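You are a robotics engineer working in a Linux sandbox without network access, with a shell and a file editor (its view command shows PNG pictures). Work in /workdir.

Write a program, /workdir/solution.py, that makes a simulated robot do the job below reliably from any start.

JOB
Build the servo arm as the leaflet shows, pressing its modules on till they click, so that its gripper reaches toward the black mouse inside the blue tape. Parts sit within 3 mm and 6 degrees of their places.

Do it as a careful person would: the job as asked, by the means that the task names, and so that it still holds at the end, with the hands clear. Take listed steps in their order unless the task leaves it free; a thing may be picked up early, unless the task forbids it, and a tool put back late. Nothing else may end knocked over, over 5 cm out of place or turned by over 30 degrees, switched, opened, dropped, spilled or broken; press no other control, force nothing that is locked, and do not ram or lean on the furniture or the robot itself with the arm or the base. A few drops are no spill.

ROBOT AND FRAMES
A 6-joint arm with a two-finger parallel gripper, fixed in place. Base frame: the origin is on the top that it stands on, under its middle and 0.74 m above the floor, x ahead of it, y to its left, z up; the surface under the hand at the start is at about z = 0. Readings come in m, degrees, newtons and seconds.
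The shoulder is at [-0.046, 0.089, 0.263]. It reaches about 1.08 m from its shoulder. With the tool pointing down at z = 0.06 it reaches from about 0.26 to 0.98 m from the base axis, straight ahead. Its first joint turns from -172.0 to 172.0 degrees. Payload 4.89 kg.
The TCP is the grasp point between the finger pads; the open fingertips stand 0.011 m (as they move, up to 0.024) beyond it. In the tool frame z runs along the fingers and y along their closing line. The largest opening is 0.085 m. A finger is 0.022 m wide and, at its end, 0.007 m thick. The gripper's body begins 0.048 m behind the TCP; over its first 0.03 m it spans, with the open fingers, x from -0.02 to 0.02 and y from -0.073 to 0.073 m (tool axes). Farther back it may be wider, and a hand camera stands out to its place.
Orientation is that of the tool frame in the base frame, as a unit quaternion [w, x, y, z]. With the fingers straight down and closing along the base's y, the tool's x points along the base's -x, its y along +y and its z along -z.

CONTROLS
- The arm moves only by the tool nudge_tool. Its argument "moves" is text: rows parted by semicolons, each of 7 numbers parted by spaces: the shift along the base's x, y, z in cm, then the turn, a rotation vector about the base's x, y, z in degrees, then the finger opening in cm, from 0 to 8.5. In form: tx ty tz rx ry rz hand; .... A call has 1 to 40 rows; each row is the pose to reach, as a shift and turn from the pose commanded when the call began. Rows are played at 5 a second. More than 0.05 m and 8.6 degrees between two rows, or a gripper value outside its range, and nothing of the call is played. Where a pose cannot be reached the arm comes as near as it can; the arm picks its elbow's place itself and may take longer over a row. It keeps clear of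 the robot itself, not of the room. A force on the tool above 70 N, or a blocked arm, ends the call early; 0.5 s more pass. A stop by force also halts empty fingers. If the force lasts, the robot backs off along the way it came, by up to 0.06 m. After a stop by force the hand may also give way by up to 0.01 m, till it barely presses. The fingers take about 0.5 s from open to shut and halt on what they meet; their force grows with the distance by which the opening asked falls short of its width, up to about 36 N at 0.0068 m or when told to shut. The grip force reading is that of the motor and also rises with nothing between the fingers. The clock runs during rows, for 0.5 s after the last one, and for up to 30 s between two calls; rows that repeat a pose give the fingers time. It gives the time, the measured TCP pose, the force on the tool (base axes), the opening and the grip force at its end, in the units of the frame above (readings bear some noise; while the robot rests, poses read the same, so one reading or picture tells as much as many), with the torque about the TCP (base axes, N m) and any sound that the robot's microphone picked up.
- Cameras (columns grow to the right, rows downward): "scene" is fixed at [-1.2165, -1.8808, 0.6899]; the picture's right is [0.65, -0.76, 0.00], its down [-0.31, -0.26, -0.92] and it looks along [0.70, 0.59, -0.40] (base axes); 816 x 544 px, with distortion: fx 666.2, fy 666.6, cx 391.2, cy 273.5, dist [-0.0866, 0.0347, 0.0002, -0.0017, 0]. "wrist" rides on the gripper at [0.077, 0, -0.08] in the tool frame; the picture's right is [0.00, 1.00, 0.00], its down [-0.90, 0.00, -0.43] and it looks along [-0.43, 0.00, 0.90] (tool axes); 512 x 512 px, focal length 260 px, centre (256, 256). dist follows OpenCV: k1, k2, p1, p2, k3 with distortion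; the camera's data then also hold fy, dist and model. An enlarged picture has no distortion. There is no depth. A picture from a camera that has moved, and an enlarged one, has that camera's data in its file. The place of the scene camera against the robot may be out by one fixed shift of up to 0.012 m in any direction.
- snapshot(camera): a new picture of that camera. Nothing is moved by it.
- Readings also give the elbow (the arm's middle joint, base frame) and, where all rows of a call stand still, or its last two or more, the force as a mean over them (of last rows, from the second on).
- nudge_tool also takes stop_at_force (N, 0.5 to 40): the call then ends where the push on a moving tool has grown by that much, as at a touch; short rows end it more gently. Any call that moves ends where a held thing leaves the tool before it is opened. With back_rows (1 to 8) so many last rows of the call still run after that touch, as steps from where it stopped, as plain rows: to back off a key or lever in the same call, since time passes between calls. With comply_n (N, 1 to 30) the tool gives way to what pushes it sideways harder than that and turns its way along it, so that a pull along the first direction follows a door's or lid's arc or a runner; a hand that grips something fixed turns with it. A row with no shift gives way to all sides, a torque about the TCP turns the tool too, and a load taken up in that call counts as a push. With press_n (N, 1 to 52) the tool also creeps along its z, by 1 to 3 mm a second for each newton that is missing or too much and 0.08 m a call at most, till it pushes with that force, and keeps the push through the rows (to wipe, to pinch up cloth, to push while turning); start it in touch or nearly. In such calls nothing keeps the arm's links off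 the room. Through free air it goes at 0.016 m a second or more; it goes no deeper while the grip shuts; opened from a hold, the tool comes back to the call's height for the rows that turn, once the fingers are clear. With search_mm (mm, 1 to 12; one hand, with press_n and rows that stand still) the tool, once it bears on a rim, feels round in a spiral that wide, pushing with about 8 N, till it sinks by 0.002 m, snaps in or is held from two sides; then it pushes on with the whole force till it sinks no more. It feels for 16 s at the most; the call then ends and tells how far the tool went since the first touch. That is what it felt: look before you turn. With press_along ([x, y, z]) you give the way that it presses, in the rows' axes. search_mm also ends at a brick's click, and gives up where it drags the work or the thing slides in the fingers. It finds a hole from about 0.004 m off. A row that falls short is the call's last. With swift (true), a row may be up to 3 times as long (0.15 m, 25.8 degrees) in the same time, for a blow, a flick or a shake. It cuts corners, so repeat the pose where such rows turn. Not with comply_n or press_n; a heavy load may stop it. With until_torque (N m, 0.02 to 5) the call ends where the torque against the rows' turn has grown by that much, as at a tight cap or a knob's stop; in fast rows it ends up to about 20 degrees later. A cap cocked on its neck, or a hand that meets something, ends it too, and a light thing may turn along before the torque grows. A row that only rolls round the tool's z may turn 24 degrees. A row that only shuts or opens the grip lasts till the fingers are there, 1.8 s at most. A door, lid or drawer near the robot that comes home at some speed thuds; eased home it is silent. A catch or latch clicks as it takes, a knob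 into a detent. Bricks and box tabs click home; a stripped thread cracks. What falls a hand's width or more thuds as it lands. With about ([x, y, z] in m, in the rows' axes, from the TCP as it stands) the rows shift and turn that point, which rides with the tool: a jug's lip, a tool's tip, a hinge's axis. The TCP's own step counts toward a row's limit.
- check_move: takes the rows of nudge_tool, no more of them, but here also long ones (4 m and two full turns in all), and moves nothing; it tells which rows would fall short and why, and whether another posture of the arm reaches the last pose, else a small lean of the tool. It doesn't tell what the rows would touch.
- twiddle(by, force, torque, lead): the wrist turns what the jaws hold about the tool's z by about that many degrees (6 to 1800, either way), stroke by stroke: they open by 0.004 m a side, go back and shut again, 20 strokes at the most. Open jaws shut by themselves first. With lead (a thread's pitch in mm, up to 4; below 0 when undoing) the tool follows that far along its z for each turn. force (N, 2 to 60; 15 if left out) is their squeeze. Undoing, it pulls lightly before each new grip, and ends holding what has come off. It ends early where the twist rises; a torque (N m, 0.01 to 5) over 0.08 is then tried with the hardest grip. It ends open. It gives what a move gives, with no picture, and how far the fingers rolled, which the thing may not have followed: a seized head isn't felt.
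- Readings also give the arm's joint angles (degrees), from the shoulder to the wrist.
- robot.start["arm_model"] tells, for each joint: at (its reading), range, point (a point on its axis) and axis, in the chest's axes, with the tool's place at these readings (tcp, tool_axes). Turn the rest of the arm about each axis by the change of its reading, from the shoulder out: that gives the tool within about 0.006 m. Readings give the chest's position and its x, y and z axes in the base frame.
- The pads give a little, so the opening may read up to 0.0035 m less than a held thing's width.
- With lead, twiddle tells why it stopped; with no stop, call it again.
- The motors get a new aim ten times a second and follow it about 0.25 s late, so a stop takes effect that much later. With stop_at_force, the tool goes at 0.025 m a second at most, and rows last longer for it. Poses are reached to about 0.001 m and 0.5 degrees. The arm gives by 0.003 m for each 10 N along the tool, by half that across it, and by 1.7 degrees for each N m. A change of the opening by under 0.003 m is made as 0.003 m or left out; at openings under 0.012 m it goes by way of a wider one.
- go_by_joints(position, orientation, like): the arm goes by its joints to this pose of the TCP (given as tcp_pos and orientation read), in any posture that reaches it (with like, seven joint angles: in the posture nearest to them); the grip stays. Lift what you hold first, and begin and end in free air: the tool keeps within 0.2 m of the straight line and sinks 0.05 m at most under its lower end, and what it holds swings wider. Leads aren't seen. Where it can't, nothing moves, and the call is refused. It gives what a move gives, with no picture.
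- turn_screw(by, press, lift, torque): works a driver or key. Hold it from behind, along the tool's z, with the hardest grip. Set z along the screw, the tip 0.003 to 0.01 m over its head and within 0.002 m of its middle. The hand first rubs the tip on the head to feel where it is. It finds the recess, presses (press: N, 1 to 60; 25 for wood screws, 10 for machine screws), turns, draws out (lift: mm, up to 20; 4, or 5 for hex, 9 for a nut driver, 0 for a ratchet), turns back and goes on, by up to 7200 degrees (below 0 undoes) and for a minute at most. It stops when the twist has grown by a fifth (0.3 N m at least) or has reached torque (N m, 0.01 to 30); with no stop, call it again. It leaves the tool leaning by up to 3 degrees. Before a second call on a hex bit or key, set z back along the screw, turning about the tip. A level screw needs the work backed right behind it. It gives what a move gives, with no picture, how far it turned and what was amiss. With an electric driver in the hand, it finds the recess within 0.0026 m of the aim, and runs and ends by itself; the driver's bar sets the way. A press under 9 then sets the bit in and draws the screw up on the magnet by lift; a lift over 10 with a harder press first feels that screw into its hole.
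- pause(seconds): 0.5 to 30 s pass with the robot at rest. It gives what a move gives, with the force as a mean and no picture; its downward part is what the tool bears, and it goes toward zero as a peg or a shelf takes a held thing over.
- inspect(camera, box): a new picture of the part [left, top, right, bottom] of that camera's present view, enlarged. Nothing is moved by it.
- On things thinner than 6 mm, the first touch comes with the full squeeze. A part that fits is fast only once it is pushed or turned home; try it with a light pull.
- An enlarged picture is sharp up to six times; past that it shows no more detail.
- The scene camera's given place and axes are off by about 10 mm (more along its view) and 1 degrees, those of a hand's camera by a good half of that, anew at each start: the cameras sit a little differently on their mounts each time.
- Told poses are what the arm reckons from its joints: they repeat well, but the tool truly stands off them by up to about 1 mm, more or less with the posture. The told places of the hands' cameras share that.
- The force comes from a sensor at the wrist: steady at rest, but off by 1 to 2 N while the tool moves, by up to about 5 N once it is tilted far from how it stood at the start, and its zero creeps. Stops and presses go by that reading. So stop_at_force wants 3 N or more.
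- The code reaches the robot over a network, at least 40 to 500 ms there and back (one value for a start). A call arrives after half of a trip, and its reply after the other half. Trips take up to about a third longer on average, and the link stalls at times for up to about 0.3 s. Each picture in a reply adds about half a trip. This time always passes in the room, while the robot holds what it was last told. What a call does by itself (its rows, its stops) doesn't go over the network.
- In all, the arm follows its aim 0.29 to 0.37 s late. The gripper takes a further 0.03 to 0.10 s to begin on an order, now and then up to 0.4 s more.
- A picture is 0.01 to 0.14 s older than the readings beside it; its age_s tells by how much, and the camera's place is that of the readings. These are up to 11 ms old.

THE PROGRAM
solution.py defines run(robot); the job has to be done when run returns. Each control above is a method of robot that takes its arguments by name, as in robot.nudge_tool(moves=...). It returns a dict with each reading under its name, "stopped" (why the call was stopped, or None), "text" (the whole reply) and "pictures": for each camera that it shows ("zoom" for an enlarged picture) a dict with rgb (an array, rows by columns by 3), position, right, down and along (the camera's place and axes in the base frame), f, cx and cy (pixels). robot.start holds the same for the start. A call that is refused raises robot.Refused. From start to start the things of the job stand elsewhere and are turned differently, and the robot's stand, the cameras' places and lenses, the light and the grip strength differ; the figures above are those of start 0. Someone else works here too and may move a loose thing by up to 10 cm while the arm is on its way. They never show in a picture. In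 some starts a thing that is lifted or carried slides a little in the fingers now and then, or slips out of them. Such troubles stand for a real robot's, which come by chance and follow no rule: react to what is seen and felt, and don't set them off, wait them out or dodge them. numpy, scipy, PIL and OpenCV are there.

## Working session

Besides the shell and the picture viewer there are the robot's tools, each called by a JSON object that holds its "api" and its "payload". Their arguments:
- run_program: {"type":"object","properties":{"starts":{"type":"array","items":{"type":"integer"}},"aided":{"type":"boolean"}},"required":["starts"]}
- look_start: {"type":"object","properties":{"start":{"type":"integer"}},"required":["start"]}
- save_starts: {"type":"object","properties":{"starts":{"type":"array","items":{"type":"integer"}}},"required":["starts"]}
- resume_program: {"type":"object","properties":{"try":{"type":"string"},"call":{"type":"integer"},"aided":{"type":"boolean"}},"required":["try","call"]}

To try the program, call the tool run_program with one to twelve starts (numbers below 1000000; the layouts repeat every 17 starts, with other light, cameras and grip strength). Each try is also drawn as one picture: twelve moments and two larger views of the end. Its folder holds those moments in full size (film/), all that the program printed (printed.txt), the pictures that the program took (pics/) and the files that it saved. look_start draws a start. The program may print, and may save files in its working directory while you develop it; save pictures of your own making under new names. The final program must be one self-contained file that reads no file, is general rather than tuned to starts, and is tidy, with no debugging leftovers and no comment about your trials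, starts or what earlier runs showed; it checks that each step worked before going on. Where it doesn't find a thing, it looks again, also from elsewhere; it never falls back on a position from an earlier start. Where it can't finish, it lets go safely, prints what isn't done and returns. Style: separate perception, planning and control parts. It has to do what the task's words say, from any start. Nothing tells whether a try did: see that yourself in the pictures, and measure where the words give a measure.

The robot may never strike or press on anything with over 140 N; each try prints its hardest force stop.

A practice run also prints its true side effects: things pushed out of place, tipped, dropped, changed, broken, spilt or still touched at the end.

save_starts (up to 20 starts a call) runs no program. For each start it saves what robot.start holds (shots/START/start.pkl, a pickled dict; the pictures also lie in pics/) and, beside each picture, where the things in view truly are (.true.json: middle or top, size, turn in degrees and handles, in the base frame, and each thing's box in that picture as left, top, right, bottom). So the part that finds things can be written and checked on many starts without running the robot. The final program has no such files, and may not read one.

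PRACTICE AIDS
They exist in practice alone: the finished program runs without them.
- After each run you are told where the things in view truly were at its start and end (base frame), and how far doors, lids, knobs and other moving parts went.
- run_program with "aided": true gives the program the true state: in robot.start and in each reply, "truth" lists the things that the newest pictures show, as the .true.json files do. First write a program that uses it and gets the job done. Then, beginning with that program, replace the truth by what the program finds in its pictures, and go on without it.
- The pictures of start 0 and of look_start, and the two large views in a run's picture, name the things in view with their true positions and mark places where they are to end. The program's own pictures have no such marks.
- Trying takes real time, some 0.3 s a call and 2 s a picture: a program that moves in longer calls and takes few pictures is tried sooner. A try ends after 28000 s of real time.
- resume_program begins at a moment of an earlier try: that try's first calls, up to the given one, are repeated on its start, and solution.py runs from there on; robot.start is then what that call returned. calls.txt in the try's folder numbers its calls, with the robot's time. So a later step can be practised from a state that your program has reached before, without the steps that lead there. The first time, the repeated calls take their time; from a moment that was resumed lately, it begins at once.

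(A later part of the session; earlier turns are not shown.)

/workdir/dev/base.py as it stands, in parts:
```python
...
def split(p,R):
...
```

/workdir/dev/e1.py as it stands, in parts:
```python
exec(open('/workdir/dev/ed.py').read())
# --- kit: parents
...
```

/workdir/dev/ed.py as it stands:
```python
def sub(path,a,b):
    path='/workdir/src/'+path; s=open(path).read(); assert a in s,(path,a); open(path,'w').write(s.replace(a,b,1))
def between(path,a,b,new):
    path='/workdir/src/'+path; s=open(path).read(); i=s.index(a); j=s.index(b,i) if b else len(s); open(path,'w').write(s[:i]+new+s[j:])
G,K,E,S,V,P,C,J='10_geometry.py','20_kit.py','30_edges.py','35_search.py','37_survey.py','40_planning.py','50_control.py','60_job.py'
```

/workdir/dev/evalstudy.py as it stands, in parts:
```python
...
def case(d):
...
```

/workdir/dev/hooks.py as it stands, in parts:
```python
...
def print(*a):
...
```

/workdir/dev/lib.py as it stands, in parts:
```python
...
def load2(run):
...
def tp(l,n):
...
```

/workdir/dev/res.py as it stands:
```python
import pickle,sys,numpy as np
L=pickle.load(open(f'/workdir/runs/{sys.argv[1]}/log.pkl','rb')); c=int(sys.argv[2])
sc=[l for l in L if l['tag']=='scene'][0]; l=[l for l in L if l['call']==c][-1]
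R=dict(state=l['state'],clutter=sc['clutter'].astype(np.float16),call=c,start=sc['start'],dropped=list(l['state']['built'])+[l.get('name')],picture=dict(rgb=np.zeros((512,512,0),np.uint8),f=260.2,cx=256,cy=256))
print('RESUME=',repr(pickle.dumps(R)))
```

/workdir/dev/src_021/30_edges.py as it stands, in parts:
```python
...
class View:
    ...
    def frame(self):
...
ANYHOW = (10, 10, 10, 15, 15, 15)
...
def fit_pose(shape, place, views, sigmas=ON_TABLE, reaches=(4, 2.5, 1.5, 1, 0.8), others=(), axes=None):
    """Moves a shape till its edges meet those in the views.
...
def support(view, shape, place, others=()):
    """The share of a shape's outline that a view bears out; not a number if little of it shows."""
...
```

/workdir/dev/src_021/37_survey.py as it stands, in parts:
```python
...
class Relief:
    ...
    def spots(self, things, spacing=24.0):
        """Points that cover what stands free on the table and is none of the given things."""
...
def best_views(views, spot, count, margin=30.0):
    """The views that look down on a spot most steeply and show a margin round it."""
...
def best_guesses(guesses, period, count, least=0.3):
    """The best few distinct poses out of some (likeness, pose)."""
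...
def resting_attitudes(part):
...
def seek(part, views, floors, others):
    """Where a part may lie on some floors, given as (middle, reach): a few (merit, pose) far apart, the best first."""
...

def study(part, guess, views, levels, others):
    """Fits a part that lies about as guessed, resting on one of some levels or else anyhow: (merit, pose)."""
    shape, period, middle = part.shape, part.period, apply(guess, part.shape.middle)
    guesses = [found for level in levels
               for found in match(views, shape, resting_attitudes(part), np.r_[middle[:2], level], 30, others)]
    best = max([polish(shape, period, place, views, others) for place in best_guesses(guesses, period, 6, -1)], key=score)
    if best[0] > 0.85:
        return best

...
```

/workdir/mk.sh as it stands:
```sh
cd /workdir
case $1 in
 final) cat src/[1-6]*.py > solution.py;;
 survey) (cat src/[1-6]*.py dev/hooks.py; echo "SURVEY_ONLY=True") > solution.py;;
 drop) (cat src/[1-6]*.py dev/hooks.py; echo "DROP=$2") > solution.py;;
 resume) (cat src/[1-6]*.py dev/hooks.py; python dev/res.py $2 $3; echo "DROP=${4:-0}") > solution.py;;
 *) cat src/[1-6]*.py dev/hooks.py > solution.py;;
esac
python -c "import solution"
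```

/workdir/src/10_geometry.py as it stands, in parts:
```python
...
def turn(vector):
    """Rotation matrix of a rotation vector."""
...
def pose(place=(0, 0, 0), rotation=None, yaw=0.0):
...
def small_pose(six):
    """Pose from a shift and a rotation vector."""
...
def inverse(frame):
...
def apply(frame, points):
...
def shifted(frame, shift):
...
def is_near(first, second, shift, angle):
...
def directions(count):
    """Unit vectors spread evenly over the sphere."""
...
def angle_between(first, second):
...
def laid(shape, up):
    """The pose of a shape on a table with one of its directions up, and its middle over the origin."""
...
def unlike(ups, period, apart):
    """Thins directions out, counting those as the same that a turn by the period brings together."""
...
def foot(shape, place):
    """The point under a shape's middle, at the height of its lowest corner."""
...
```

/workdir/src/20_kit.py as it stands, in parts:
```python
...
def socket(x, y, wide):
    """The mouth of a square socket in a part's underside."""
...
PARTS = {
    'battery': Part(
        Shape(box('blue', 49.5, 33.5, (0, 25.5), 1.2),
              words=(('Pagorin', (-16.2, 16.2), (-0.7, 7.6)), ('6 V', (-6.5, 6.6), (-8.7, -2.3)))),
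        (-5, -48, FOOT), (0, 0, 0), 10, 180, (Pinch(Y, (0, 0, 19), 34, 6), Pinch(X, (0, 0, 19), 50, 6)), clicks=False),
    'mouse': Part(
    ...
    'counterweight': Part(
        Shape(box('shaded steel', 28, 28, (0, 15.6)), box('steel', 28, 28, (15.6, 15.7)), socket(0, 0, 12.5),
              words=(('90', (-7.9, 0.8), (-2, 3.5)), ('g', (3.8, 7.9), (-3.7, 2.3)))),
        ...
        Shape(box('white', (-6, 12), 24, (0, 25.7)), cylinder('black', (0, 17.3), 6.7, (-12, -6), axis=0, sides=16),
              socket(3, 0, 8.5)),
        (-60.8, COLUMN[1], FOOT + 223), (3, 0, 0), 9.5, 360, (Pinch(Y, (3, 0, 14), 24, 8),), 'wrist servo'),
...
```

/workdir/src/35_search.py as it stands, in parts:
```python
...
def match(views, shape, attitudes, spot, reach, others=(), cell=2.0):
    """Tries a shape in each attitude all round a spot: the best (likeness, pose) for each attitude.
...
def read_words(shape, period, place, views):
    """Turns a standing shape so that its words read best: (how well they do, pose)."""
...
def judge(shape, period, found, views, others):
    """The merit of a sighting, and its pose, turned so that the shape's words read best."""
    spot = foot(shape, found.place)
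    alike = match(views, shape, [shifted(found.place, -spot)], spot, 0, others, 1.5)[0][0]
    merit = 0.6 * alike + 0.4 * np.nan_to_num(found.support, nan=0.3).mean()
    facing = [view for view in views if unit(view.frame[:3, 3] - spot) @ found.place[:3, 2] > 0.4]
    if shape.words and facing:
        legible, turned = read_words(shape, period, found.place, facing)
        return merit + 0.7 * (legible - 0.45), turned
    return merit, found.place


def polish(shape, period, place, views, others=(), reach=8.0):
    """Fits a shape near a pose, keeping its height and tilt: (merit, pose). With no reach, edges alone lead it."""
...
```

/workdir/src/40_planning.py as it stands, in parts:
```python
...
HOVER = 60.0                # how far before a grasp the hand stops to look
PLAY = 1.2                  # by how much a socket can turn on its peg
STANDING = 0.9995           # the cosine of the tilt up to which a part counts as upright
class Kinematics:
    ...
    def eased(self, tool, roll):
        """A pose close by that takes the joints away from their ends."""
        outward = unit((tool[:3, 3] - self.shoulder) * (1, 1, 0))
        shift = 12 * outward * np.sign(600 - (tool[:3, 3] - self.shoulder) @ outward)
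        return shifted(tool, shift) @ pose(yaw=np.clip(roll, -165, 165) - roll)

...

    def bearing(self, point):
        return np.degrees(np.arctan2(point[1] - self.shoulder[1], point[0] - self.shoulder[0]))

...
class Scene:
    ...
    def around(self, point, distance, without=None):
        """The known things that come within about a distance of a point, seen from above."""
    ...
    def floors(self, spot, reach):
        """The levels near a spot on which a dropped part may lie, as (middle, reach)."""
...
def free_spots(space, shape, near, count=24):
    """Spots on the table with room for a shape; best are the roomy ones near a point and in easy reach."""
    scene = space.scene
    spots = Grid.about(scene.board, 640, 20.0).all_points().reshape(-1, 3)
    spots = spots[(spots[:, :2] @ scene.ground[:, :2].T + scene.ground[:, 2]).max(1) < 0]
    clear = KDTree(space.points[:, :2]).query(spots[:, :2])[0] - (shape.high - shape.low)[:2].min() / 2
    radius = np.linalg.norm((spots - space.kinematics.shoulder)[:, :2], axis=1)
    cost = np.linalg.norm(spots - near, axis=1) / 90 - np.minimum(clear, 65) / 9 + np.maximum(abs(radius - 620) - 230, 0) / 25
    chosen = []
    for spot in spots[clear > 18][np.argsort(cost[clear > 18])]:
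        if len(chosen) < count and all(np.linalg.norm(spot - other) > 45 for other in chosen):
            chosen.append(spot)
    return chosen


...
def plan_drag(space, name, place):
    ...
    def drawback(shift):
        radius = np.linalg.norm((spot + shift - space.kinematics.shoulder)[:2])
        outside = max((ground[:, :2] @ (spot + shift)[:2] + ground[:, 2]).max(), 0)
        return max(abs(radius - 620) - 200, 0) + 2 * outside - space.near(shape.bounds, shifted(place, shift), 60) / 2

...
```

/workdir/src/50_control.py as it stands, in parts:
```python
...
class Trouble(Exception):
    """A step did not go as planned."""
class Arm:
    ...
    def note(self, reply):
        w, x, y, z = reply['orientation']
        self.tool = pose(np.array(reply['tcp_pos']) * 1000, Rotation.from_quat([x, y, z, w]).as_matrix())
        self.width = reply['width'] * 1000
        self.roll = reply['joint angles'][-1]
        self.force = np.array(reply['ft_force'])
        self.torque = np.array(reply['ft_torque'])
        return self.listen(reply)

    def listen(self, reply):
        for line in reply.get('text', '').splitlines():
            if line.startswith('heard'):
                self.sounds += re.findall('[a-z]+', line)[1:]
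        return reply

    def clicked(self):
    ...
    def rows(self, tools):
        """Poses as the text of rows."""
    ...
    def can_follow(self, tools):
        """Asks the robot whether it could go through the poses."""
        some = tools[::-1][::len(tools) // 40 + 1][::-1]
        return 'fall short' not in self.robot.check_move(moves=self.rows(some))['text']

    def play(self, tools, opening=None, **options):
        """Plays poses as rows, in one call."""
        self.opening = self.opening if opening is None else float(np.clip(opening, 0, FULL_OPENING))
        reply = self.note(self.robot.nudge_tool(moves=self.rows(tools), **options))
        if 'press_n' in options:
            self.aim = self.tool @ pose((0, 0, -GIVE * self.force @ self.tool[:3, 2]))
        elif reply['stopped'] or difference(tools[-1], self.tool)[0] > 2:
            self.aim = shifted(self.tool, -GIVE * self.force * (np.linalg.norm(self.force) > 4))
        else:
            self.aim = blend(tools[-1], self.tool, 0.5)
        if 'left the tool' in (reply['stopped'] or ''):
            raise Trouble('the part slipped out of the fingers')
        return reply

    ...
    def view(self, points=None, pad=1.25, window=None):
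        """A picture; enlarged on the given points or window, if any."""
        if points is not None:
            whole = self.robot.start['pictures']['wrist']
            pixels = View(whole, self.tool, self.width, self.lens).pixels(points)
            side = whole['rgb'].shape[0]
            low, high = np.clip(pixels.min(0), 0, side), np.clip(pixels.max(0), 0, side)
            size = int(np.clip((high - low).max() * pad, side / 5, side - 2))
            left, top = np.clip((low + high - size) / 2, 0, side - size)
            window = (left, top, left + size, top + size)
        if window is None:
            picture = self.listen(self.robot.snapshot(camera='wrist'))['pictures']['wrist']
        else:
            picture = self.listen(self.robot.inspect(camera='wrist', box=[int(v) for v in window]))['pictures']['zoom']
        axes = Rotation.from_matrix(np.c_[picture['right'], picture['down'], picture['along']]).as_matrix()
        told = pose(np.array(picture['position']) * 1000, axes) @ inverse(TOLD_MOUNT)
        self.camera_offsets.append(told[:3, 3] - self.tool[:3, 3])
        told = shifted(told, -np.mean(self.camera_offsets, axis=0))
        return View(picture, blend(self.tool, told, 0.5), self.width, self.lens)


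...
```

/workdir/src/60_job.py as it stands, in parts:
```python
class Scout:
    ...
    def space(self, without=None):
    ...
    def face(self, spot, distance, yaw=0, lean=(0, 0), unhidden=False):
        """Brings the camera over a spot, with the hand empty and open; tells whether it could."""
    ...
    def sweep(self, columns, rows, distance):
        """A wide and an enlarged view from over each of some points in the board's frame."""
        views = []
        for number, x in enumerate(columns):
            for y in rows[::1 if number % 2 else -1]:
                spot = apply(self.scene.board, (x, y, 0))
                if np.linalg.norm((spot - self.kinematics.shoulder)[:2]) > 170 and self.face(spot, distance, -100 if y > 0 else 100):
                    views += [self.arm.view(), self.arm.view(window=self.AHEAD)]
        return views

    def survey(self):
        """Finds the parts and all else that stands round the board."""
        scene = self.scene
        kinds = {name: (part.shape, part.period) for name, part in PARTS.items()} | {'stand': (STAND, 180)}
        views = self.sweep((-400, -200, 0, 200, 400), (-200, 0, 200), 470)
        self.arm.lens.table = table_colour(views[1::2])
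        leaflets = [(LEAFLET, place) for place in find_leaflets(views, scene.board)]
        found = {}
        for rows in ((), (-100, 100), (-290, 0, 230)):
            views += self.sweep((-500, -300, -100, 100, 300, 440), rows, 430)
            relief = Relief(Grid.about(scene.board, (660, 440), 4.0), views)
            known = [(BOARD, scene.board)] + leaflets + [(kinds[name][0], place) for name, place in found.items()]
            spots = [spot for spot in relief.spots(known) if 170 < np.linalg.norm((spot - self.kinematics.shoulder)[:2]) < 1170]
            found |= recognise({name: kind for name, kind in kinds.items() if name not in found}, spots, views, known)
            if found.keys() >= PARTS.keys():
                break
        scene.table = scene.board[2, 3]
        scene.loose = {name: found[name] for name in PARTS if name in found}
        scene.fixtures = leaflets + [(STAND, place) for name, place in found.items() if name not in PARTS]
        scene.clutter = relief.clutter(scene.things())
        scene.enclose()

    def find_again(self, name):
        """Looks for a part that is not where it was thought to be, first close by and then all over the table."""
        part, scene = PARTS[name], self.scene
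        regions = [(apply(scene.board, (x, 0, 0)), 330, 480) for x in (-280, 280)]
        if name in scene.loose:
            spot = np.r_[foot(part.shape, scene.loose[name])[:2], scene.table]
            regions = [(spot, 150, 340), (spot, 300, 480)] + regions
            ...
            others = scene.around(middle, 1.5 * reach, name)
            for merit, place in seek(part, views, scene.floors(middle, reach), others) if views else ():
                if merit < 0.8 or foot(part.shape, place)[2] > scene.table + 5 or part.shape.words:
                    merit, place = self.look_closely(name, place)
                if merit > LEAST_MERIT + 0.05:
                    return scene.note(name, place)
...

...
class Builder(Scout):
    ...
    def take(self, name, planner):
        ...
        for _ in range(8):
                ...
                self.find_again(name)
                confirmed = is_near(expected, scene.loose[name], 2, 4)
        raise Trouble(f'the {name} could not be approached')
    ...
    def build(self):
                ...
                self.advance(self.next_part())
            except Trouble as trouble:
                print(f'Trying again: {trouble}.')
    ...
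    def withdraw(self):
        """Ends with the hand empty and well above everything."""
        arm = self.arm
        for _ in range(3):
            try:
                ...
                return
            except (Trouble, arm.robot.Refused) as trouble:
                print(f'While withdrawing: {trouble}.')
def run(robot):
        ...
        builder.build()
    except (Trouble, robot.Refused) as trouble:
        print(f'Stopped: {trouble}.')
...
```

```bash
cd /workdir && cat > dev/t28.py <<'EOF'
exec(open("/workdir/dev/evalstudy.py").read().rsplit("if __name__",1)[0])
for i,d in enumerate(D):
    if d['name'] not in ('counterweight','battery') or d['truth'].get('tilt') not in (0,180): continue
    part,guess,views,sc,spot=case(d); sh=part.shape; c=np.array(d['truth']['centre'])*1000; others=sc.around(spot,150,d['name'])
    out=[]
    for flip in (0,180):
        best=None
        for yaw in range(0,90 if d['name']!='battery' else 180,15):
            R=turn((0,0,yaw))@turn((flip,0,0)); P=pose(c-R@sh.middle,R)
            m,p=polish(sh,part.period,P,views,others)
            if best is None or m>best[0]: best=(m,p)
        m,p=best; s=foot(sh,p)
        alike=match(views,sh,[shifted(p,-s)],s,0,others,1.5)[0][0]; sup=np.nanmean([support(v,sh,p,others) for v in views])
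        out.append(f"flip{flip} m{m:.2f} alike{alike:.2f} sup{sup:.2f} "+(f"leg {[round(float(read_words(sh,part.period,p,[v])[0]),2) for v in views]}" if not flip else ''))
    print(i,d['name'],d['truth']['tilt'],*out)
EOF
python dev/t28.py; grep -h "examine counterweight" runs/02[1-4]*/log.txt | awk '{print $5}' | sort -n | tr '\n' ' ';echo; grep -h "examine battery" runs/02[1-5]*/log.txt | awk '{print $5}' | sort -n | tr '\n' ' '
```

```text
4 battery 0 flip0 m1.17 alike0.89 sup0.88 leg [0.84, 0.87, 0.87, 0.87] flip180 m0.89 alike0.89 sup0.88 
8 battery 0 flip0 m1.15 alike0.88 sup0.81 leg [0.88, 0.89, 0.88, 0.89] flip180 m0.85 alike0.88 sup0.82 
10 battery 0 flip0 m1.11 alike0.87 sup0.70 leg [0.89, 0.89, 0.89, 0.81] flip180 m0.81 alike0.87 sup0.70 
26 counterweight 0 flip0 m1.13 alike0.74 sup0.95 leg [0.84, 0.91, 0.91, 0.91] flip180 m0.65 alike0.58 sup0.74 
31 counterweight 180 flip0 m0.58 alike0.50 sup0.85 leg [0.28, 0.37, 0.56, 0.59] flip180 m0.63 alike0.54 sup0.76 
32 counterweight 0 flip0 m1.14 alike0.72 sup0.90 leg [0.91, 0.9, 0.9, 0.91] flip180 m0.66 alike0.60 sup0.68 
34 battery 0 flip0 m1.19 alike0.89 sup0.84 leg [0.84, 0.9, 0.9, 0.89] flip180 m0.89 alike0.89 sup0.84 
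38 counterweight 0 flip0 m1.15 alike0.74 sup0.94 leg [0.91, 0.92, 0.91, 0.93] flip180 m0.67 alike0.61 sup0.76 
39 counterweight 180 flip0 m0.66 alike0.55 sup0.88 leg [0.24, 0.56, 0.59, 0.58] flip180 m0.64 alike0.55 sup0.74 
40 counterweight 180 flip0 m0.68 alike0.56 sup0.92 leg [0.25, 0.56, 0.58, 0.58] flip180 m0.67 alike0.56 sup0.78 
41 counterweight 180 flip0 m0.68 alike0.56 sup0.91 leg [0.26, 0.57, 0.57, 0.58] flip180 m0.66 alike0.56 sup0.77 
42 counterweight 180 flip0 m0.71 alike0.61 sup0.91 leg [0.26, 0.5, 0.57, 0.62] flip180 m0.69 alike0.61 sup0.77 
43 counterweight 180 flip0 m0.72 alike0.61 sup0.92 leg [0.27, 0.49, 0.57, 0.63] flip180 m0.70 alike0.62 sup0.76 
44 counterweight 180 flip0 m0.72 alike0.61 sup0.91 leg [0.26, 0.49, 0.57, 0.63] flip180 m0.69 alike0.62 sup0.81 
0.79 0.79 0.80 0.81 0.83 0.83 0.84 0.84 0.85 0.85 0.86 0.87 0.87 0.89 0.89 0.89 0.91 0.91 0.92 0.93 0.93 0.94 0.95 0.95 0.96 0.96 0.96 0.98 0.98 1.00 1.03 1.03 1.07 1.16 
-0.12 -0.06 1.09 1.09 1.09 1.09 1.09 1.10 1.10 1.10 1.10 1.10 1.10 1.10 1.10 1.10 1.11 1.11 1.11 1.11 1.11 1.11 1.11 1.11 1.11 1.11 1.12 1.12 1.12 1.12 1.12 1.12 1.12 1.12 1.12 1.12 1.12 1.12 1.12 1.12 1.12 1.12 1.12 1.12 1.12 1.12 1.12 1.13 1.13 1.13 1.13 1.13 1.13 1.13 1.13 1.13 1.13 1.13 1.13 1.14 1.14 1.14 1.14 1.15 1.16 1.17 1.17 1.17 1.19 1.19 1.19 1.20 1.20 1.20 1.20 1.20 1.20 1.20 1.21 1.21 1.21 1.21 1.21 1.21 1.21 1.21 1.21 1.21 1.21 1.21 1.21 1.21 1.21 1.21 1.22 1.22 1.22 1.22 1.22 1.22 1.22 1.22 1.22 1.22 1.22 1.22 1.22 1.22 1.23 1.23 1.23 1.23 1.23 1.23 1.23 1.23 1.24 1.24 1.24 1.24 1.24 1.26 
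```

```bash
cd /workdir && cat > dev/t29.py <<'EOF'
exec(open('/workdir/dev/lib.py').read())
for r in sorted(glob.glob('/workdir/runs/02[1-5]*')):
    L,lens=load2(r.split('/')[-1]); st=[l for l in L if l['tag']=='scene'][0]
    views=[l['v'] for l in L if l['tag']=='sweep']; out=[]
    for n in ('counterweight','battery'):
        sh=PARTS[n].shape
        P=st['state']['loose'].get(n)
        if P is None:
            P=tp(st,n); out.append('MISSED')
        vs=best_views(views,foot(sh,P),4); m,p=polish(sh,PARTS[n].period,P,vs,[])
        out.append(f"{n[:4]} m{m:.2f} leg {read_words(sh,PARTS[n].period,p,vs)[0]:.2f} {[round(float(read_words(sh,PARTS[n].period,p,[v])[0]),2) for v in vs]} px/mm {[round(float(v.focal/np.linalg.norm(v.frame[:3,3]-P[:3,3])),1) for v in vs][:4]}")
        hv=[l for l in L if l['tag']=='check' and l['name']==n][:1]
        for l in hv:
            m,p=polish(sh,PARTS[n].period,l['state']['loose'][n],[l['v']],[]); out.append(f"hover {read_words(sh,PARTS[n].period,p,[l['v']])[0]:.2f}")
    print(r[-11:],*out,flush=True)
EOF
python dev/t29.py | cut -c1-230
```

```text
/021_start0 coun m1.17 leg 0.95 [0.96, 0.94, 0.96, 0.92] px/mm [1.0, 1.0, 1.0, 0.6] hover 0.90 batt m1.13 leg 0.91 [0.92, 0.91, 0.9, 0.92] px/mm [1.0, 1.0, 0.5, 0.5] hover 0.86
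/021_start1 coun m1.07 leg 0.95 [0.96, 0.95, 0.96, 0.95] px/mm [1.0, 1.0, 1.0, 0.6] hover 0.44 batt m1.11 leg 0.91 [0.88, 0.91, 0.92, 0.93] px/mm [1.0, 1.0, 1.0, 1.0] hover 0.86
/021_start2 coun m0.93 leg 0.94 [0.94, 0.96, 0.93, 0.94] px/mm [1.0, 1.0, 0.5, 0.5] batt m1.17 leg 0.89 [0.89, 0.9, 0.88, 0.89] px/mm [1.0, 1.0, 0.6, 0.6] hover 0.87
/021_start3 coun m1.14 leg 0.96 [0.96, 0.95, 0.96, 0.96] px/mm [1.0, 1.1, 1.0, 1.0] batt m1.19 leg 0.90 [0.89, 0.92, 0.91, 0.89] px/mm [1.0, 1.0, 0.6, 0.5] hover 0.86
/022_start2 coun m0.96 leg 0.94 [0.95, 0.96, 0.92, 0.93] px/mm [1.0, 1.0, 0.5, 0.5] hover 0.82 batt m1.18 leg 0.89 [0.89, 0.89, 0.89, 0.88] px/mm [1.0, 0.6, 0.6, 0.5] hover 0.87
/022_start3 coun m1.14 leg 0.96 [0.96, 0.96, 0.96, 0.96] px/mm [1.0, 1.1, 1.0, 1.0] hover 0.91 batt m1.17 leg 0.91 [0.89, 0.93, 0.91, 0.9] px/mm [1.0, 1.0, 0.6, 0.5] hover 0.86
/022_start4 coun m1.06 leg 0.95 [0.96, 0.96, 0.94, 0.95] px/mm [1.0, 1.0, 0.5, 0.5] hover 0.87 batt m1.15 leg 0.92 [0.9, 0.93, 0.92, 0.93] px/mm [1.0, 1.0, 1.0, 0.9] hover 0.86
/022_start6 coun m0.96 leg 0.93 [0.88, 0.97, 0.96, 0.91] px/mm [1.0, 1.0, 1.0, 0.5] hover 0.57 batt m1.18 leg 0.89 [0.9, 0.89, 0.9, 0.88] px/mm [1.0, 1.0, 0.6, 0.5] hover 0.86
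/022_start7 coun m0.98 leg 0.88 [0.94, 0.92, 0.94, 0.73] px/mm [1.0, 0.5, 0.5, 0.4] hover 0.83 batt m1.14 leg 0.91 [0.92, 0.91, 0.92, 0.88] px/mm [1.0, 1.0, 1.0, 0.6] hover 0.87
/022_start8 coun m1.10 leg 0.95 [0.97, 0.95, 0.95, 0.95] px/mm [1.0, 1.0, 0.6, 0.5] hover 0.57 batt m1.18 leg 0.91 [0.91, 0.91, 0.92, 0.88] px/mm [1.0, 1.0, 0.9, 0.5] hover 0.87
023_start11 coun m1.01 leg 0.95 [0.96, 0.93, 0.96, 0.95] px/mm [1.1, 1.0, 1.1, 1.0] batt m1.14 leg 0.91 [0.89, 0.91, 0.92, 0.93] px/mm [1.0, 1.1, 1.0, 1.1] hover 0.87
023_start12 coun m1.01 leg 0.95 [0.94, 0.95, 0.96, 0.97] px/mm [1.1, 1.0, 1.0, 1.0] hover 0.90 batt m1.23 leg 0.91 [0.9, 0.93, 0.91, 0.92] px/mm [1.0, 1.0, 1.0, 0.9] hover 0.86
023_start13 coun m1.01 leg 0.95 [0.95, 0.96, 0.96, 0.93] px/mm [1.0, 1.0, 1.0, 1.0] hover 0.89 batt m1.15 leg 0.91 [0.91, 0.92, 0.92, 0.89] px/mm [1.0, 1.0, 0.9, 0.5] hover 0.25
023_start14 coun m1.02 leg 0.96 [0.96, 0.96, 0.97, 0.95] px/mm [1.1, 1.0, 1.0, 0.6] hover 0.90 batt m1.14 leg 0.92 [0.93, 0.9, 0.92, 0.92] px/mm [1.0, 1.0, 1.0, 0.9] hover 0.85
023_start15 coun m1.04 leg 0.96 [0.96, 0.96, 0.97, 0.97] px/mm [1.0, 1.0, 1.0, 1.0] hover 0.92 batt m1.16 leg 0.89 [0.9, 0.88, 0.85, 0.91] px/mm [1.1, 1.0, 1.0, 0.6] hover 0.82
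023_start16 coun m1.03 leg 0.94 [0.95, 0.94, 0.93, 0.94] px/mm [1.0, 1.0, 0.9, 0.5] hover 0.90 batt m1.21 leg 0.90 [0.9, 0.9, 0.91, 0.9] px/mm [1.0, 1.0, 0.6, 0.5] hover 0.86
/023_start9 coun m1.10 leg 0.95 [0.95, 0.96, 0.96, 0.93] px/mm [1.0, 1.0, 1.0, 0.6] hover 0.90 batt m1.15 leg 0.91 [0.91, 0.91, 0.92, 0.91] px/mm [1.0, 1.0, 1.0, 0.6] hover 0.31
024_start10 coun m0.95 leg 0.95 [0.93, 0.93, 0.96, 0.97] px/mm [1.1, 1.0, 1.0, 1.0] hover 0.90 batt m1.15 leg 0.92 [0.92, 0.92, 0.93, 0.91] px/mm [1.0, 1.0, 1.0, 0.5] hover 0.86
024_start11 coun m0.95 leg 0.95 [0.95, 0.95, 0.96, 0.93] px/mm [1.0, 1.0, 1.0, 0.6] hover 0.89 batt m1.09 leg 0.89 [0.89, 0.91, 0.89, 0.88] px/mm [1.0, 1.0, 1.0, 0.6] hover 0.87
024_start12 coun m1.03 leg 0.95 [0.94, 0.95, 0.96, 0.96] px/mm [1.1, 1.0, 1.0, 1.0] hover 0.90 batt m1.19 leg 0.90 [0.89, 0.93, 0.9, 0.88] px/mm [1.0, 1.0, 1.0, 0.6] hover 0.86
/024_start5 coun m1.08 leg 0.96 [0.96, 0.96, 0.95, 0.96] px/mm [1.0, 1.0, 1.0, 0.9] hover 0.90 batt m1.14 leg 0.91 [0.88, 0.92, 0.92, 0.91] px/mm [1.0, 1.0, 1.0, 1.0] hover 0.86
025_start17 coun m1.18 leg 0.95 [0.96, 0.95, 0.96, 0.93] px/mm [1.0, 1.0, 1.0, 0.6] hover 0.90 batt m1.11 leg 0.91 [0.93, 0.91, 0.92, 0.9] px/mm [1.0, 1.0, 0.5, 0.5] hover 0.86
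025_start19 coun m0.94 leg 0.94 [0.93, 0.96, 0.93, 0.95] px/mm [1.0, 1.0, 0.5, 0.5] hover 0.47 batt m1.18 leg 0.89 [0.89, 0.88, 0.89, 0.89] px/mm [1.0, 0.6, 0.6, 0.5] hover 0.86
025_start21 coun m1.04 leg 0.95 [0.96, 0.95, 0.94, 0.95] px/mm [1.0, 1.0, 0.5, 0.5] hover 0.85 batt m1.16 leg 0.92 [0.9, 0.92, 0.92, 0.93] px/mm [1.0, 1.0, 1.0, 0.9] hover 0.85
025_start23 coun m0.93 leg 0.93 [0.89, 0.96, 0.95, 0.91] px/mm [1.0, 1.0, 1.0, 0.5] hover 0.57 batt m1.15 leg 0.88 [0.9, 0.88, 0.89, 0.86] px/mm [1.0, 1.0, 0.6, 0.5] hover 0.87
```

```bash
cd /workdir && python - <<'EOF'
exec(open('dev/ed.py').read())
sub(K,"socket(0, 0, 12.5)","socket(0, 0, 14.3)")
sub(K,"socket(3, 0, 8.5)","socket(3, 0, 10.3)")
sub(S,"merit + 0.7 * (legible - 0.45), turned","merit + legible - 0.6, turned")
between(V,"def study(",None,'''def fit_anyhow(part, guess, views, others):
    """Fits a part whose middle lies about as guessed, but which may be turned in any way: (merit, pose)."""
    shape, period, middle = part.shape, part.period, apply(guess, part.shape.middle)

    def tried(places, reach):
        spot = middle - (0, 0, 10)
        return match(views, shape, [shifted(place, -spot) for place in places], spot, reach, others, 2.5)

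    def about_middle(place, step):
        centre = pose(apply(place, shape.middle))
        return centre @ step @ inverse(centre) @ place

    lays = [laid(shape, up)[:3, :3] for up in unlike(directions(200), period, 24)]
    turned = [turn((0, 0, yaw)) @ lay for lay in lays for yaw in range(0, 360, 20)]
    guesses = tried([guess] + [pose(middle - axes @ shape.middle, axes) for axes in turned], 20)
    for angle, rise in ((14, 8), (7, 4)):
        steps = [small_pose((0, 0, z * rise, *np.multiply(way, angle)))
                 for *way, z in itertools.product((-1, 0, 1), repeat=4)]
        guesses = tried([about_middle(place, step) for place in best_guesses(guesses, period, 6, -1) for step in steps], 8)
    fits = [fit_pose(shape, place, views, ANYHOW, (4, 3, 2.5, 2, 1.5, 1, 0.8), others)
            for place in best_guesses(guesses, period, 6, -1)]
    return max((judge(shape, period, found, views, others) for found in fits), key=score)


def study(part, guess, views, levels, others):
    """Fits a part that lies about as guessed, resting on one of some levels or else anyhow: (merit, pose)."""
    shape, period, middle = part.shape, part.period, apply(guess, part.shape.middle)
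    guesses = [found for level in levels
               for found in match(views, shape, resting_attitudes(part), np.r_[middle[:2], level], 30, others)]
    best = max([polish(shape, period, place, views, others) for place in best_guesses(guesses, period, 6, -1)], key=score)
    for rise, enough in ((0, 0.85), (15, 0.68), (-15, 0.62), (30, 0.62)):
        if best[0] > enough or middle[2] + rise < min(levels):
            continue
        merit, place = fit_anyhow(part, shifted(guess, (0, 0, rise)), views, others)
        shift = np.linalg.norm(apply(place, shape.middle) - apply(best[1], shape.middle))
        if merit > best[0] + 0.03 and (shift > 1.5 or angle_between(place[2, :3], best[1][2, :3]) > 4):
            best = merit, place
    return best
''')
EOF
export OMP_NUM_THREADS=1 OPENBLAS_NUM_THREADS=1; (python dev/evalstudy.py 0 > dev/e0.txt & python dev/evalstudy.py 1 > dev/e1.txt; wait); cat dev/e0.txt dev/e1.txt | sort -n | cut -d' ' -f1,4- | grep -v -E "OK.*tilt 0/0"
```

```text
11 elbow servo OK  merit 0.85 err 0.5 tilt 147/147 z 19 off 18 2s
12 battery OK  merit 1.20 err 0.5 tilt 64/64 z 42 off 25 8s
15 elbow servo OK  merit 0.78 err 1.4 tilt 41/39 z 23 off 17 8s
16 wrist servo OK  merit 0.72 err 1.3 tilt 81/80 z 47 off 25 41s
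18 wrist servo OK  merit 0.76 err 1.3 tilt 81/80 z 47 off 36 38s
20 gripper OK  merit 0.70 err 0.6 tilt 100/101 z 23 off 27 3s
21 gripper OK  merit 0.72 err 0.8 tilt 89/89 z 10 off 29 4s
23 battery OK  merit 1.17 err 0.2 tilt 22/22 z 34 off 11 6s
24 controller OK  merit 0.79 err 0.5 tilt 19/18 z 21 off 30 11s
27 wrist servo OK  merit 0.71 err 1.6 tilt 90/95 z 17 off 26 4s
30 elbow servo OK  merit 0.83 err 1.3 tilt 147/147 z 19 off 18 11s
31 counterweight OK  merit 0.69 err 0.9 tilt 180/180 z 8 off 10 2s
33 wrist servo OK  merit 0.71 err 0.7 tilt 90/95 z 17 off 25 5s
35 stop button OK  merit 0.70 err 1.2 tilt 97/101 z 29 off 10 7s
37 base servo OK  merit 0.86 err 0.4 tilt 90/90 z 10 off 15 3s
39 counterweight OK  merit 0.70 err 0.2 tilt 180/180 z 8 off 11 2s
40 counterweight OK  merit 0.70 err 0.4 tilt 180/180 z 8 off 11 2s
41 counterweight OK  merit 0.70 err 0.5 tilt 180/180 z 8 off 10 2s
42 counterweight OK  merit 0.74 err 0.7 tilt 180/180 z 8 off 10 2s
43 counterweight OK  merit 0.74 err 0.6 tilt 180/180 z 8 off 10 2s
44 counterweight OK  merit 0.74 err 0.8 tilt 180/180 z 8 off 11 2s
```

```bash
cd /workdir && python - <<'EOF'
exec(open('dev/ed.py').read())
sub(V,"if best[0] > enough or middle[2] + rise < min(levels):\n            continue","if best[0] > enough:\n            break")
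EOF
grep -n -B14 -A12 "did not close" runs/025_start19/log.txt | cut -c1-220; cat src/10_geometry.py
```

```text
101-[357 570s]    TRUTH moved turntable [0.7, -0.742, 0.012] -> [0.691, -0.728, 0.012] 92.0 0
102-[363 575s]    seek turntable 0.96 [ 690. -729.   11.] tilt 0 up [0. 0. 1.]; 0.40 [ 548. -371.   25.] tilt 0 up [0. 0. 1.] TRUE [ 691. -728.   12.] tilt 0 (0.9s)
103-[363 575s] review
104-[369 582s]    examine battery 1.12 [ 0.14 -0.24  0.15] [0.   0.   0.01] (0.2s)
105-[375 591s]    examine mouse 0.83 [ 0.18 -1.67  0.42] [-0.   -0.   -0.19] (0.4s)
106-[375 591s] advance turntable
107-[375 591s]    plan_remedy turntable w 56 lean 15/15 tip 0 room 9.0 from [ 690. -729.   11.] tilt 0 up [0. 0. 1.] to [ 624. -641.   11.] tilt 0 up [0. 0. 1.] (0.2s)
108-[378 600s]    examine turntable 0.95 [-0.26  1.01  0.14] [-0.   -0.    0.81] (0.1s)
109-[383 607s] put_down
110-[387 614s]       {'stop_at_force': 4}  [ 624.3 -640.4   26.3] F [ 0.8 -0.5  0.9] Tz -0.01 w 55.6 ['stopped in row 17: touch']
111-[390 617s]    examine turntable 0.93 [-0.12 -0.47 -0.02] [-0.    0.    0.01] (0.1s)
112-[390 617s] advance turntable
113-[393 622s]    examine turntable 0.97 [ 0.41 -0.03 -0.02] [-0.   0.  -0.6] (0.1s)
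114-[396 628s]       width 0.0 56
115:[397 631s] PRINT Trying again: the fingers did not close on the turntable.
116-[397 631s] recover
117-[400 635s] find_again turntable
118-[409 644s]    seek turntable 0.97 [ 691. -689.   11.] tilt 0 up [0. 0. 1.]; 0.38 [ 547. -370.   25.] tilt 0 up [-0.  0.  1.] TRUE [ 691. -688.   12.] tilt 0 (1.3s)
119-[409 644s] advance turntable
120-[409 644s]    plan_remedy turntable w 56 lean 7/8 tip 0 room 9.0 from [ 691. -689.   11.] tilt 0 up [0. 0. 1.] to [ 624. -641.   11.] tilt 0 up [0. 0. 1.] (0.2s)
121-[412 649s]    examine turntable 0.95 [-0.34  0.57  0.26] [ 0.   -0.    0.17] (0.1s)
122-[417 657s] put_down
123-[421 663s]       {'stop_at_force': 4}  [ 624.  -639.    25.6] F [0.5 0.  0. ] Tz 0.03 w 55.6 ['stopped in row 16: touch']
124-[424 666s]    examine turntable 0.95 [-0.25 -0.56 -0.02] [-0.    0.   -0.49] (0.1s)
125-[424 666s] advance turntable
126-[427 676s]    examine turntable 0.95 [-0.31 -0.5  -0.14] [ 0.   -0.    0.05] (0.1s)
127-[435 686s]    fit_mate [0.88] [-0.13  0.05  0.11] [ 0. -0. -0.] (0.1s)
"""Builds the servo arm kit on its base board, in the order of its leaflet.

Lengths are in mm and angles in degrees; poses are 4 x 4 matrices in the robot's base frame.
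The file has five parts: geometry, the kit's description, perception, planning and control.
"""
import collections
import functools
import itertools
import re
from dataclasses import dataclass, field, replace

import cv2
import numpy as np
from scipy import fft, ndimage
from scipy.spatial import ConvexHull, KDTree
from scipy.spatial.transform import Rotation


# ======================================================================================
# Geometry
# ======================================================================================

def score(option):
    """The number that leads a tuple, to sort options by."""
    return option[0]


def turn(vector):
    """Rotation matrix of a rotation vector."""
    return cv2.Rodrigues(np.radians(np.asarray(vector, float)))[0]


def turn_of(matrix):
    """Rotation vector of a rotation matrix, or of a pose."""
    return Rotation.from_matrix(matrix[:3, :3]).as_rotvec(degrees=True)


def pose(place=(0, 0, 0), rotation=None, yaw=0.0):
    result = np.eye(4)
    result[:3, :3] = turn((0, 0, yaw)) if rotation is None else rotation
    result[:3, 3] = place
    return result


def small_pose(six):
    """Pose from a shift and a rotation vector."""
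    return pose(six[:3], turn(six[3:]))


def inverse(frame):
    return pose(-frame[:3, :3].T @ frame[:3, 3], frame[:3, :3].T)


def apply(frame, points):
    return np.asarray(points, float) @ frame[:3, :3].T + frame[:3, 3]


def shifted(frame, shift):
    return pose(frame[:3, 3] + shift, frame[:3, :3])


def spun(frame, point, angle):
    """A pose turned about its own z axis through one of its points."""
    return frame @ pose(point, yaw=angle) @ pose(np.negative(point))


def yaw_of(frame):
    return np.degrees(np.arctan2(frame[1, 0], frame[0, 0]))


def heading(angle):
    return np.array([np.cos(np.radians(angle)), np.sin(np.radians(angle)), 0.0])


def wrap(angle, period=360.0):
    return (angle + period / 2) % period - period / 2


def unit(vector):
    vector = np.asarray(vector, float)
    return vector / (np.linalg.norm(vector, axis=-1, keepdims=True) + 1e-12)


def difference(first, second):
    """Distance and angle between two poses."""
    step = inverse(first) @ second
    return np.linalg.norm(step[:3, 3]), np.linalg.norm(turn_of(step))


def is_near(first, second, shift, angle):
    return bool(np.less(difference(first, second), (shift, angle)).all())


class Solid:
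    """A convex piece of one material: the hull of some points."""

    def __init__(self, material, points):
        points = np.asarray(points, float)
        hull = ConvexHull(points)
        _, first, face = np.unique(np.round(hull.equations, 5) + 0.0, axis=0,
                                   return_index=True, return_inverse=True)
        self.material = material
        self.points = points[hull.vertices]
        self.planes = hull.equations[first]
        self.low, self.high = points.min(0), points.max(0)
        ends, sides = [], []
        for index, (corners, neighbours) in enumerate(zip(hull.simplices, hull.neighbors)):
            for k, other in enumerate(neighbours):
                if other > index and face[other] != face[index]:
                    ends.append(points[np.delete(corners, k)])
                    sides.append((face[index], face[other]))
        self.edges, self.sides = np.array(ends), np.array(sides)

    def depth(self, origin, rays):
        """How far each ray goes till it meets the solid; infinite where it misses."""
        slope = rays @ self.planes[:, :3].T
        slope[np.abs(slope) < 1e-9] = 1e-9
        reach = -(self.planes[:, :3] @ origin + self.planes[:, 3]) / slope
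        enter = np.where(slope < 0, reach, -np.inf).max(1)
        leave = np.where(slope > 0, reach, np.inf).min(1)
        return np.where((enter < leave) & (enter > 0), enter, np.inf)

    def gap(self, points):
        """Distance of points from the solid, never too large; below zero inside it."""
        outside = np.maximum(self.low - points, points - self.high)
        to_box = np.linalg.norm(np.maximum(outside, 0), axis=1) + np.minimum(outside.max(1), 0)
        return np.maximum(to_box, (points @ self.planes[:, :3].T + self.planes[:, 3]).max(1))


def span(extent):
    """A pair of bounds; a single number is a width about zero."""
    return (-extent / 2, extent / 2) if np.isscalar(extent) else extent


def box(material, x, y, z, bevel=0.0):
    """A block, with all its edges cut back by the bevel."""
    bounds = np.array([span(x), span(y), span(z)], float)
    points = []
    for axis in range(3 if bevel else 1):
        cut = bounds + np.where(np.arange(3) == axis, 0, bevel)[:, None] * [1, -1]
        points += itertools.product(*cut)
    return Solid(material, points)


def peg(x, y, wide, long, foot, height=9.0):
    """A white peg with a chamfered top."""
    rings = ((0, foot), (0, foot + height - 1.2), (1.2, foot + height))
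    return Solid('white', [(x + i * (wide / 2 - cut), y + j * (long / 2 - cut), z)
                           for cut, z in rings for i in (-1, 1) for j in (-1, 1)])


def round_solid(material, centre, profile, axis=2, sides=32):
    """A turned piece; the profile lists (radius, place along the axis)."""
    angles = np.arange(sides) * 2 * np.pi / sides
    order = {0: [2, 0, 1], 1: [0, 2, 1], 2: [0, 1, 2]}[axis]
    points = [(centre[0] + radius * np.cos(a), centre[1] + radius * np.sin(a), along)
              for radius, along in profile for a in angles]
    return Solid(material, np.array(points)[:, order])


def cylinder(material, centre, radius, along, axis=2, sides=32):
    return round_solid(material, centre, [(radius, end) for end in span(along)], axis, sides)


class Shape:
    """A rigid thing made of solids. The words on its top are (text, span in x, span in y)."""

    def __init__(self, *solids, words=()):
        self.solids, self.words = solids, words
        self.points = np.concatenate([solid.points for solid in solids])
        self.low, self.high = self.points.min(0), self.points.max(0)
        self.middle = (self.low + self.high) / 2
        self.radius = np.linalg.norm(self.points - self.middle, axis=1).max()
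        self.corners = self.points[ConvexHull(self.points).vertices]
        self.bounds = np.array([(solid.low, solid.high) for solid in solids])

    def centroid(self):
        volumes = [ConvexHull(solid.points).volume for solid in self.solids]
        return np.average([solid.points.mean(0) for solid in self.solids], axis=0, weights=volumes)

    def back_to_front(self, eye):
        """The solids' numbers, in an order in which none hides a later one from an eye."""
        low, high = self.bounds[:, None, 0], self.bounds[:, None, 1]
        apart = high <= self.bounds[:, 0] + 0.05
        hides = (apart & (eye < high)).any(2) | (apart.transpose(1, 0, 2) & (eye > low)).any(2)
        hides = hides & ~hides.T
        left, order = list(range(len(self.solids))), []
        while left:
            order.append(left.pop(int(hides[np.ix_(left, left)].sum(1).argmin())))
        return order

    def cast(self, origin, rays):
        """Depth and number of the first solid on each ray; the number is -1 on a miss."""
        depths = np.array([solid.depth(origin, rays) for solid in self.solids])
        nearest = depths.min(0)
        return nearest, np.where(np.isfinite(nearest), depths.argmin(0), -1)

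    def gap(self, points):
        return np.min([solid.gap(points) for solid in self.solids], axis=0)


@functools.cache
def surface(shape):
    """Points spread over a shape's surface."""
    spacing = float(np.clip(shape.radius / 16, 3.5, 14))
    clouds = []
    for solid in shape.solids:
        for first, second in solid.edges:
            clouds.append(np.linspace(first, second, 2 + int(np.linalg.norm(second - first) / spacing)))
        lines = [np.linspace(a, b, 2 + int((b - a) / spacing)) for a, b in zip(solid.low, solid.high)]
        grid = np.stack(np.meshgrid(*lines), -1).reshape(-1, 3)
        gaps = solid.gap(grid)
        clouds.append(grid[(gaps < 0.01) & (gaps > -0.9 * spacing)])
    cloud = np.concatenate(clouds)
    return cloud[np.unique(np.round(cloud / (spacing / 2)), axis=0, return_index=True)[1]]


def directions(count):
    """Unit vectors spread evenly over the sphere."""
    heights = 1 - (2 * np.arange(count) + 1) / count
    return np.array([np.sqrt(1 - z ** 2) * heading(137.508 * k) + (0, 0, z) for k, z in enumerate(heights)])


def angle_between(first, second):
    return np.degrees(np.arccos(np.clip((first * second).sum(-1), -1, 1)))


def settle(shape, ups):
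    """Lets a shape topple from some attitudes till it rests; each is given as the way up in the shape's frame."""
    arms, drift = shape.centroid - shape.corners, np.zeros_like(ups)
    for step in np.r_[np.full(220, 0.03), np.geomspace(0.03, 0.001, 80)]:
        arm = arms[(ups @ arms.T).argmax(1)]
        drift = 0.85 * drift + unit(arm - ups * (arm * ups).sum(1, keepdims=True))
        ups = unit(ups - step * unit(drift))
    return ups


def laid(shape, up):
    """The pose of a shape on a table with one of its directions up, and its middle over the origin."""
    lay = Rotation.align_vectors([(0, 0, 1)], [up])[0].as_matrix()
    return pose((*-(lay @ shape.middle)[:2], -(shape.corners @ lay[2]).min()), lay)


def unlike(ups, period, apart):
    """Thins directions out, counting those as the same that a turn by the period brings together."""
    spins, kept = np.array([turn((0, 0, angle)) for angle in np.arange(0, 360, period)]), []
    for up in ups:
        if all(angle_between(spins @ up, other).min() > apart for other in kept):
            kept.append(up)
    return kept


@functools.cache
def rests(shape, period=360.0):
    """The poses in which a shape is likely to lie on a table; upright comes first."""
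    ends = settle(shape, directions(600))
    shares = (ends @ ends.T > 0.99).mean(1)
    likely = [ends[k] for k in np.argsort(-shares) if shares[k] > 0.012]
    return [laid(shape, up) for up in unlike([np.array([0, 0, 1.0])] + likely, period, 20)]


@functools.cache
def topples(shape):
    """Attitudes in which a shape may be let go, and those in which it then surely comes to rest, as ways up."""
    ups = directions(1500)
    ends = settle(shape, ups)
    sure = ((ups @ ups.T < 0.99) | (ends @ ends.T > 0.9)).all(1) & (angle_between(ups, ends) < 62)
    flat = np.array(unlike(np.r_[[(0, 0, 1.0)], ends[sure]], 360, 5))
    return np.r_[flat, ups[sure]], np.r_[flat, flat[(ends[sure] @ flat.T).argmax(1)]]


def toppled(shape, place, up):
    """The pose of a shape that has tipped over its lowest corner till one of its directions is up."""
    corners = apply(place, shape.corners)
    pivot = pose(corners[corners[:, 2].argmin()])
    tip = Rotation.align_vectors([(0, 0, 1)], [place[:3, :3] @ up])[0].as_matrix()
    tipped = pivot @ pose(rotation=tip) @ inverse(pivot) @ place
    return shifted(tipped, (0, 0, pivot[2, 3] - foot(shape, tipped)[2]))


def foot(shape, place):
    """The point under a shape's middle, at the height of its lowest corner."""
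    return np.r_[apply(place, shape.middle)[:2], apply(place, shape.corners)[:, 2].min()]
```

```bash
cd /workdir && python - <<'EOF'
exec(open('dev/ed.py').read())
sub(G,'''def foot(shape, place):''','''def coincide(shape, first, second, within):
    """Whether a shape fills the same space in two poses."""
    return KDTree(apply(first, shape.corners)).query(apply(second, shape.corners))[0].max() < within


def foot(shape, place):''')
sub(J,"confirmed = is_near(expected, scene.loose[name], 2, 4)","confirmed = coincide(PARTS[name].shape, expected, scene.loose[name], 4)")
sub(J,'''            for merit, place in seek(part, views, scene.floors(middle, reach), others) if views else ():
                if merit < 0.8''','''            for merit, place in seek(part, views, scene.floors(middle, reach), others) if views else ():
                if not self.kinematics.serves(foot(part.shape, place)):
                    continue
                if merit < 0.8''')
sub(J,"if np.linalg.norm((spot - self.kinematics.shoulder)[:2]) > 170 and self.face(","if self.kinematics.serves(spot) and self.face(")
sub(J,"[spot for spot in relief.spots(known) if 170 < np.linalg.norm((spot - self.kinematics.shoulder)[:2]) < 1170]","[spot for spot in relief.spots(known) if self.kinematics.serves(spot)]")
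sub(P,'''    def bearing(self, point):''','''    def radius(self, points):
        return np.linalg.norm((points - self.shoulder)[..., :2], axis=-1)

    def serves(self, point):
        """Whether a point lies clear of the robot's own base and not far beyond its reach."""
        return 160 < self.radius(point) < 1170

    def bearing(self, point):''')
sub(P,"    radius = np.linalg.norm((spots - space.kinematics.shoulder)[:, :2], axis=1)\n    cost = np.linalg.norm(spots - near, axis=1) / 90 - np.minimum(clear, 65) / 9 + np.maximum(abs(radius - 620) - 230, 0) / 25",
"    awkward = np.maximum(abs(space.kinematics.radius(spots) - EASY_REACH) - 230, 0)\n    cost = np.linalg.norm(spots - near, axis=1) / 90 - np.minimum(clear, 65) / 9 + awkward / 25")
sub(P,"        radius = np.linalg.norm((spot + shift - space.kinematics.shoulder)[:2])\n","        awkward = max(abs(space.kinematics.radius(spot + shift) - EASY_REACH) - 200, 0)\n")
sub(P,"return max(abs(radius - 620) - 200, 0) + 2 * outside","return awkward + 2 * outside")
sub(P,"np.sign(600 - (tool[:3, 3] - self.shoulder) @ outward)","np.sign(EASY_REACH - self.radius(tool[:3, 3]))")
sub(P,"PLAY = 1.2 ","EASY_REACH = 620.0          # the distance from the shoulder at which the arm moves most freely\nPLAY = 1.2 ")
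# refusals count as trouble
sub(C,'''    def listen(self, reply):
        for line''','''    def call(self, control, **arguments):
        """Uses one of the robot's controls and listens for sounds."""
        try:
            reply = control(**arguments)
        except self.robot.Refused as refusal:
            raise Trouble(f'the robot refused: {refusal}') from refusal
        for line''')
sub(C,"        return self.listen(reply)\n","        return reply\n")
sub(C,"self.robot.check_move(moves=self.rows(some))","self.call(self.robot.check_move, moves=self.rows(some))")
sub(C,"self.robot.nudge_tool(moves=self.rows(tools), **options)","self.call(self.robot.nudge_tool, moves=self.rows(tools), **options)")
sub(C,"self.listen(self.robot.snapshot(camera='wrist'))","self.call(self.robot.snapshot, camera='wrist')")
sub(C,"self.listen(self.robot.inspect(camera='wrist', box=[int(v) for v in window]))","self.call(self.robot.inspect, camera='wrist', box=[int(v) for v in window])")
sub(J,"except (Trouble, arm.robot.Refused) as trouble","except Trouble as trouble")
sub(J,"except (Trouble, robot.Refused) as trouble","except Trouble as trouble")
sub(J,'''well above everything."""
        arm = self.arm
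''','''well above everything."""
''')
EOF
sh mk.sh final; awk 'length>120{print FILENAME":"FNR": "length}' src/*.py | wc -l;  awk 'length>120{print FILENAME":"FNR": "$0}' src/*.py | cut -c5-
```

```text
25
20_kit.py:141: STAND = Shape(box('wood', 60, 40, (0, 8.5)), box('wood', 18, 24.5, (8.5, 87)), cylinder('wood', (0, 0), 5, (87, 93), sides=12))
20_kit.py:160:     boxes = [((-x, min(s * y0, s * y1), z0), (x, max(s * y0, s * y1), z1)) for x, y0, y1, z0, z1 in finger for s in (-1, 1)]
20_kit.py:162:     boxes += [((-20, -links, -95), (20, links, tip - 60)), ((-57, -40, -160), (40, 40, -70)), ((35, -22, -135), (108, 22, -68))]
30_edges.py:143:     slope = np.where(lines.change.any(1)[:, None], (slope * lines.change[:, None]).sum(2), np.linalg.norm(slope, axis=2))
30_edges.py:146:     merit = np.where((mid >= left) & (mid > right), np.sqrt(np.maximum(mid, 0)), 0) * np.exp(-0.7 * (steps / reach) ** 2)
35_search.py:52:         flat[matrix[2, 0] * np.arange(self.size[0]) + matrix[2, 1] * np.arange(self.size[1])[:, None] + matrix[2, 2] < 20] = 0
35_search.py:83:     ratios = grid.gather(view, cv2.GaussianBlur(view.smooth, (0, 0), max(blur, 0.3)) / view.lens.table.astype(np.float32))
35_search.py:170:         ink = cv2.putText(np.zeros((120, 60 * len(text)), np.uint8), text, (10, 80), cv2.FONT_HERSHEY_SIMPLEX, 2, 255, 7)
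35_search.py:178:         flat = [Grid(turned @ grid.frame, grid.cell, grid.size).gather(view, view.smooth[..., 0])[2:-2, 2:-2] for view in views]
35_search.py:180:         options.append((np.mean([np.abs(cv2.matchTemplate(image, sheet, cv2.TM_CCOEFF_NORMED)).max() for image in flat]), turned))
35_search.py:266:         best = max([best] + [fit_hold(shape, start, view, others, True) for start in starts], key=lambda fit: fit.support[0])
37_survey.py:13:     return np.dstack([1 - cv2.resize(busy, tuple(view.size)), np.ones(view.size[::-1], np.float32)]) * view.free_of_hand[..., None]
37_survey.py:28:             bare, seen = np.moveaxis(sum(grid.raised(level).gather(view, mask) for view, mask in zip(views, masks)), 2, 0)
37_survey.py:62:             cv2.circle(merit, (int(column), int(row)), int(max(spacing, depth[row, column] + 6) / self.grid.cell), 0, -1)
37_survey.py:78:     shown = [view.sample(view.free_of_hand, view.pixels(ring)[None]).ravel() * view.holds(view.pixels(ring)) for view in views]
37_survey.py:79:     merits = [unit(view.frame[:3, 3] - spot)[2] + share.mean() - 0.12 * np.linalg.norm(view.frame[:3, 3] - spot) / view.focal
37_survey.py:164:         guesses = tried([about_middle(place, step) for place in best_guesses(guesses, period, 6, -1) for step in steps], 8)
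37_survey.py:175:     best = max([polish(shape, period, place, views, others) for place in best_guesses(guesses, period, 6, -1)], key=score)
40_planning.py:247:         local = (self.points[slab][(y > low[1]) & (y < high[1]) & (z > low[2]) & (z < high[2])] - frame[:3, 3]) @ frame[:3, :3]
40_planning.py:309:     return [tool for a, b in zip(corners, corners[1:]) if max(difference(a, b)) > 0.01 for tool in straight(a, b, 25)] or [second]
40_planning.py:531:             cost -= min(pick.room, 7) + 0.5 * min(room, 4) + 0.1 * space.room(shifted(tool, (0, 0, 45)), pinch.width + 8)
40_planning.py:681:     movable = scene.loose | {other: scene.board @ seat for other, seat in scene.built.items() if not PARTS[other].clicks}
60_job.py:23:         for way in itertools.islice(routes(self.space(), arm.aim, tool, max(opening or 0, arm.width), self.load, cruise), 3):
60_job.py:54:             views = [arm.view(apply(board, BOARD.points)) for yaw, lean in wishes if self.face(board[:3, 3], 440, yaw, lean)]
60_job.py:431:             if space.room(shifted(end, (0, 0, 8)), load.width + 12, load) > 6 and self.go(shifted(end, (0, 0, 35)), then=[end]):
```

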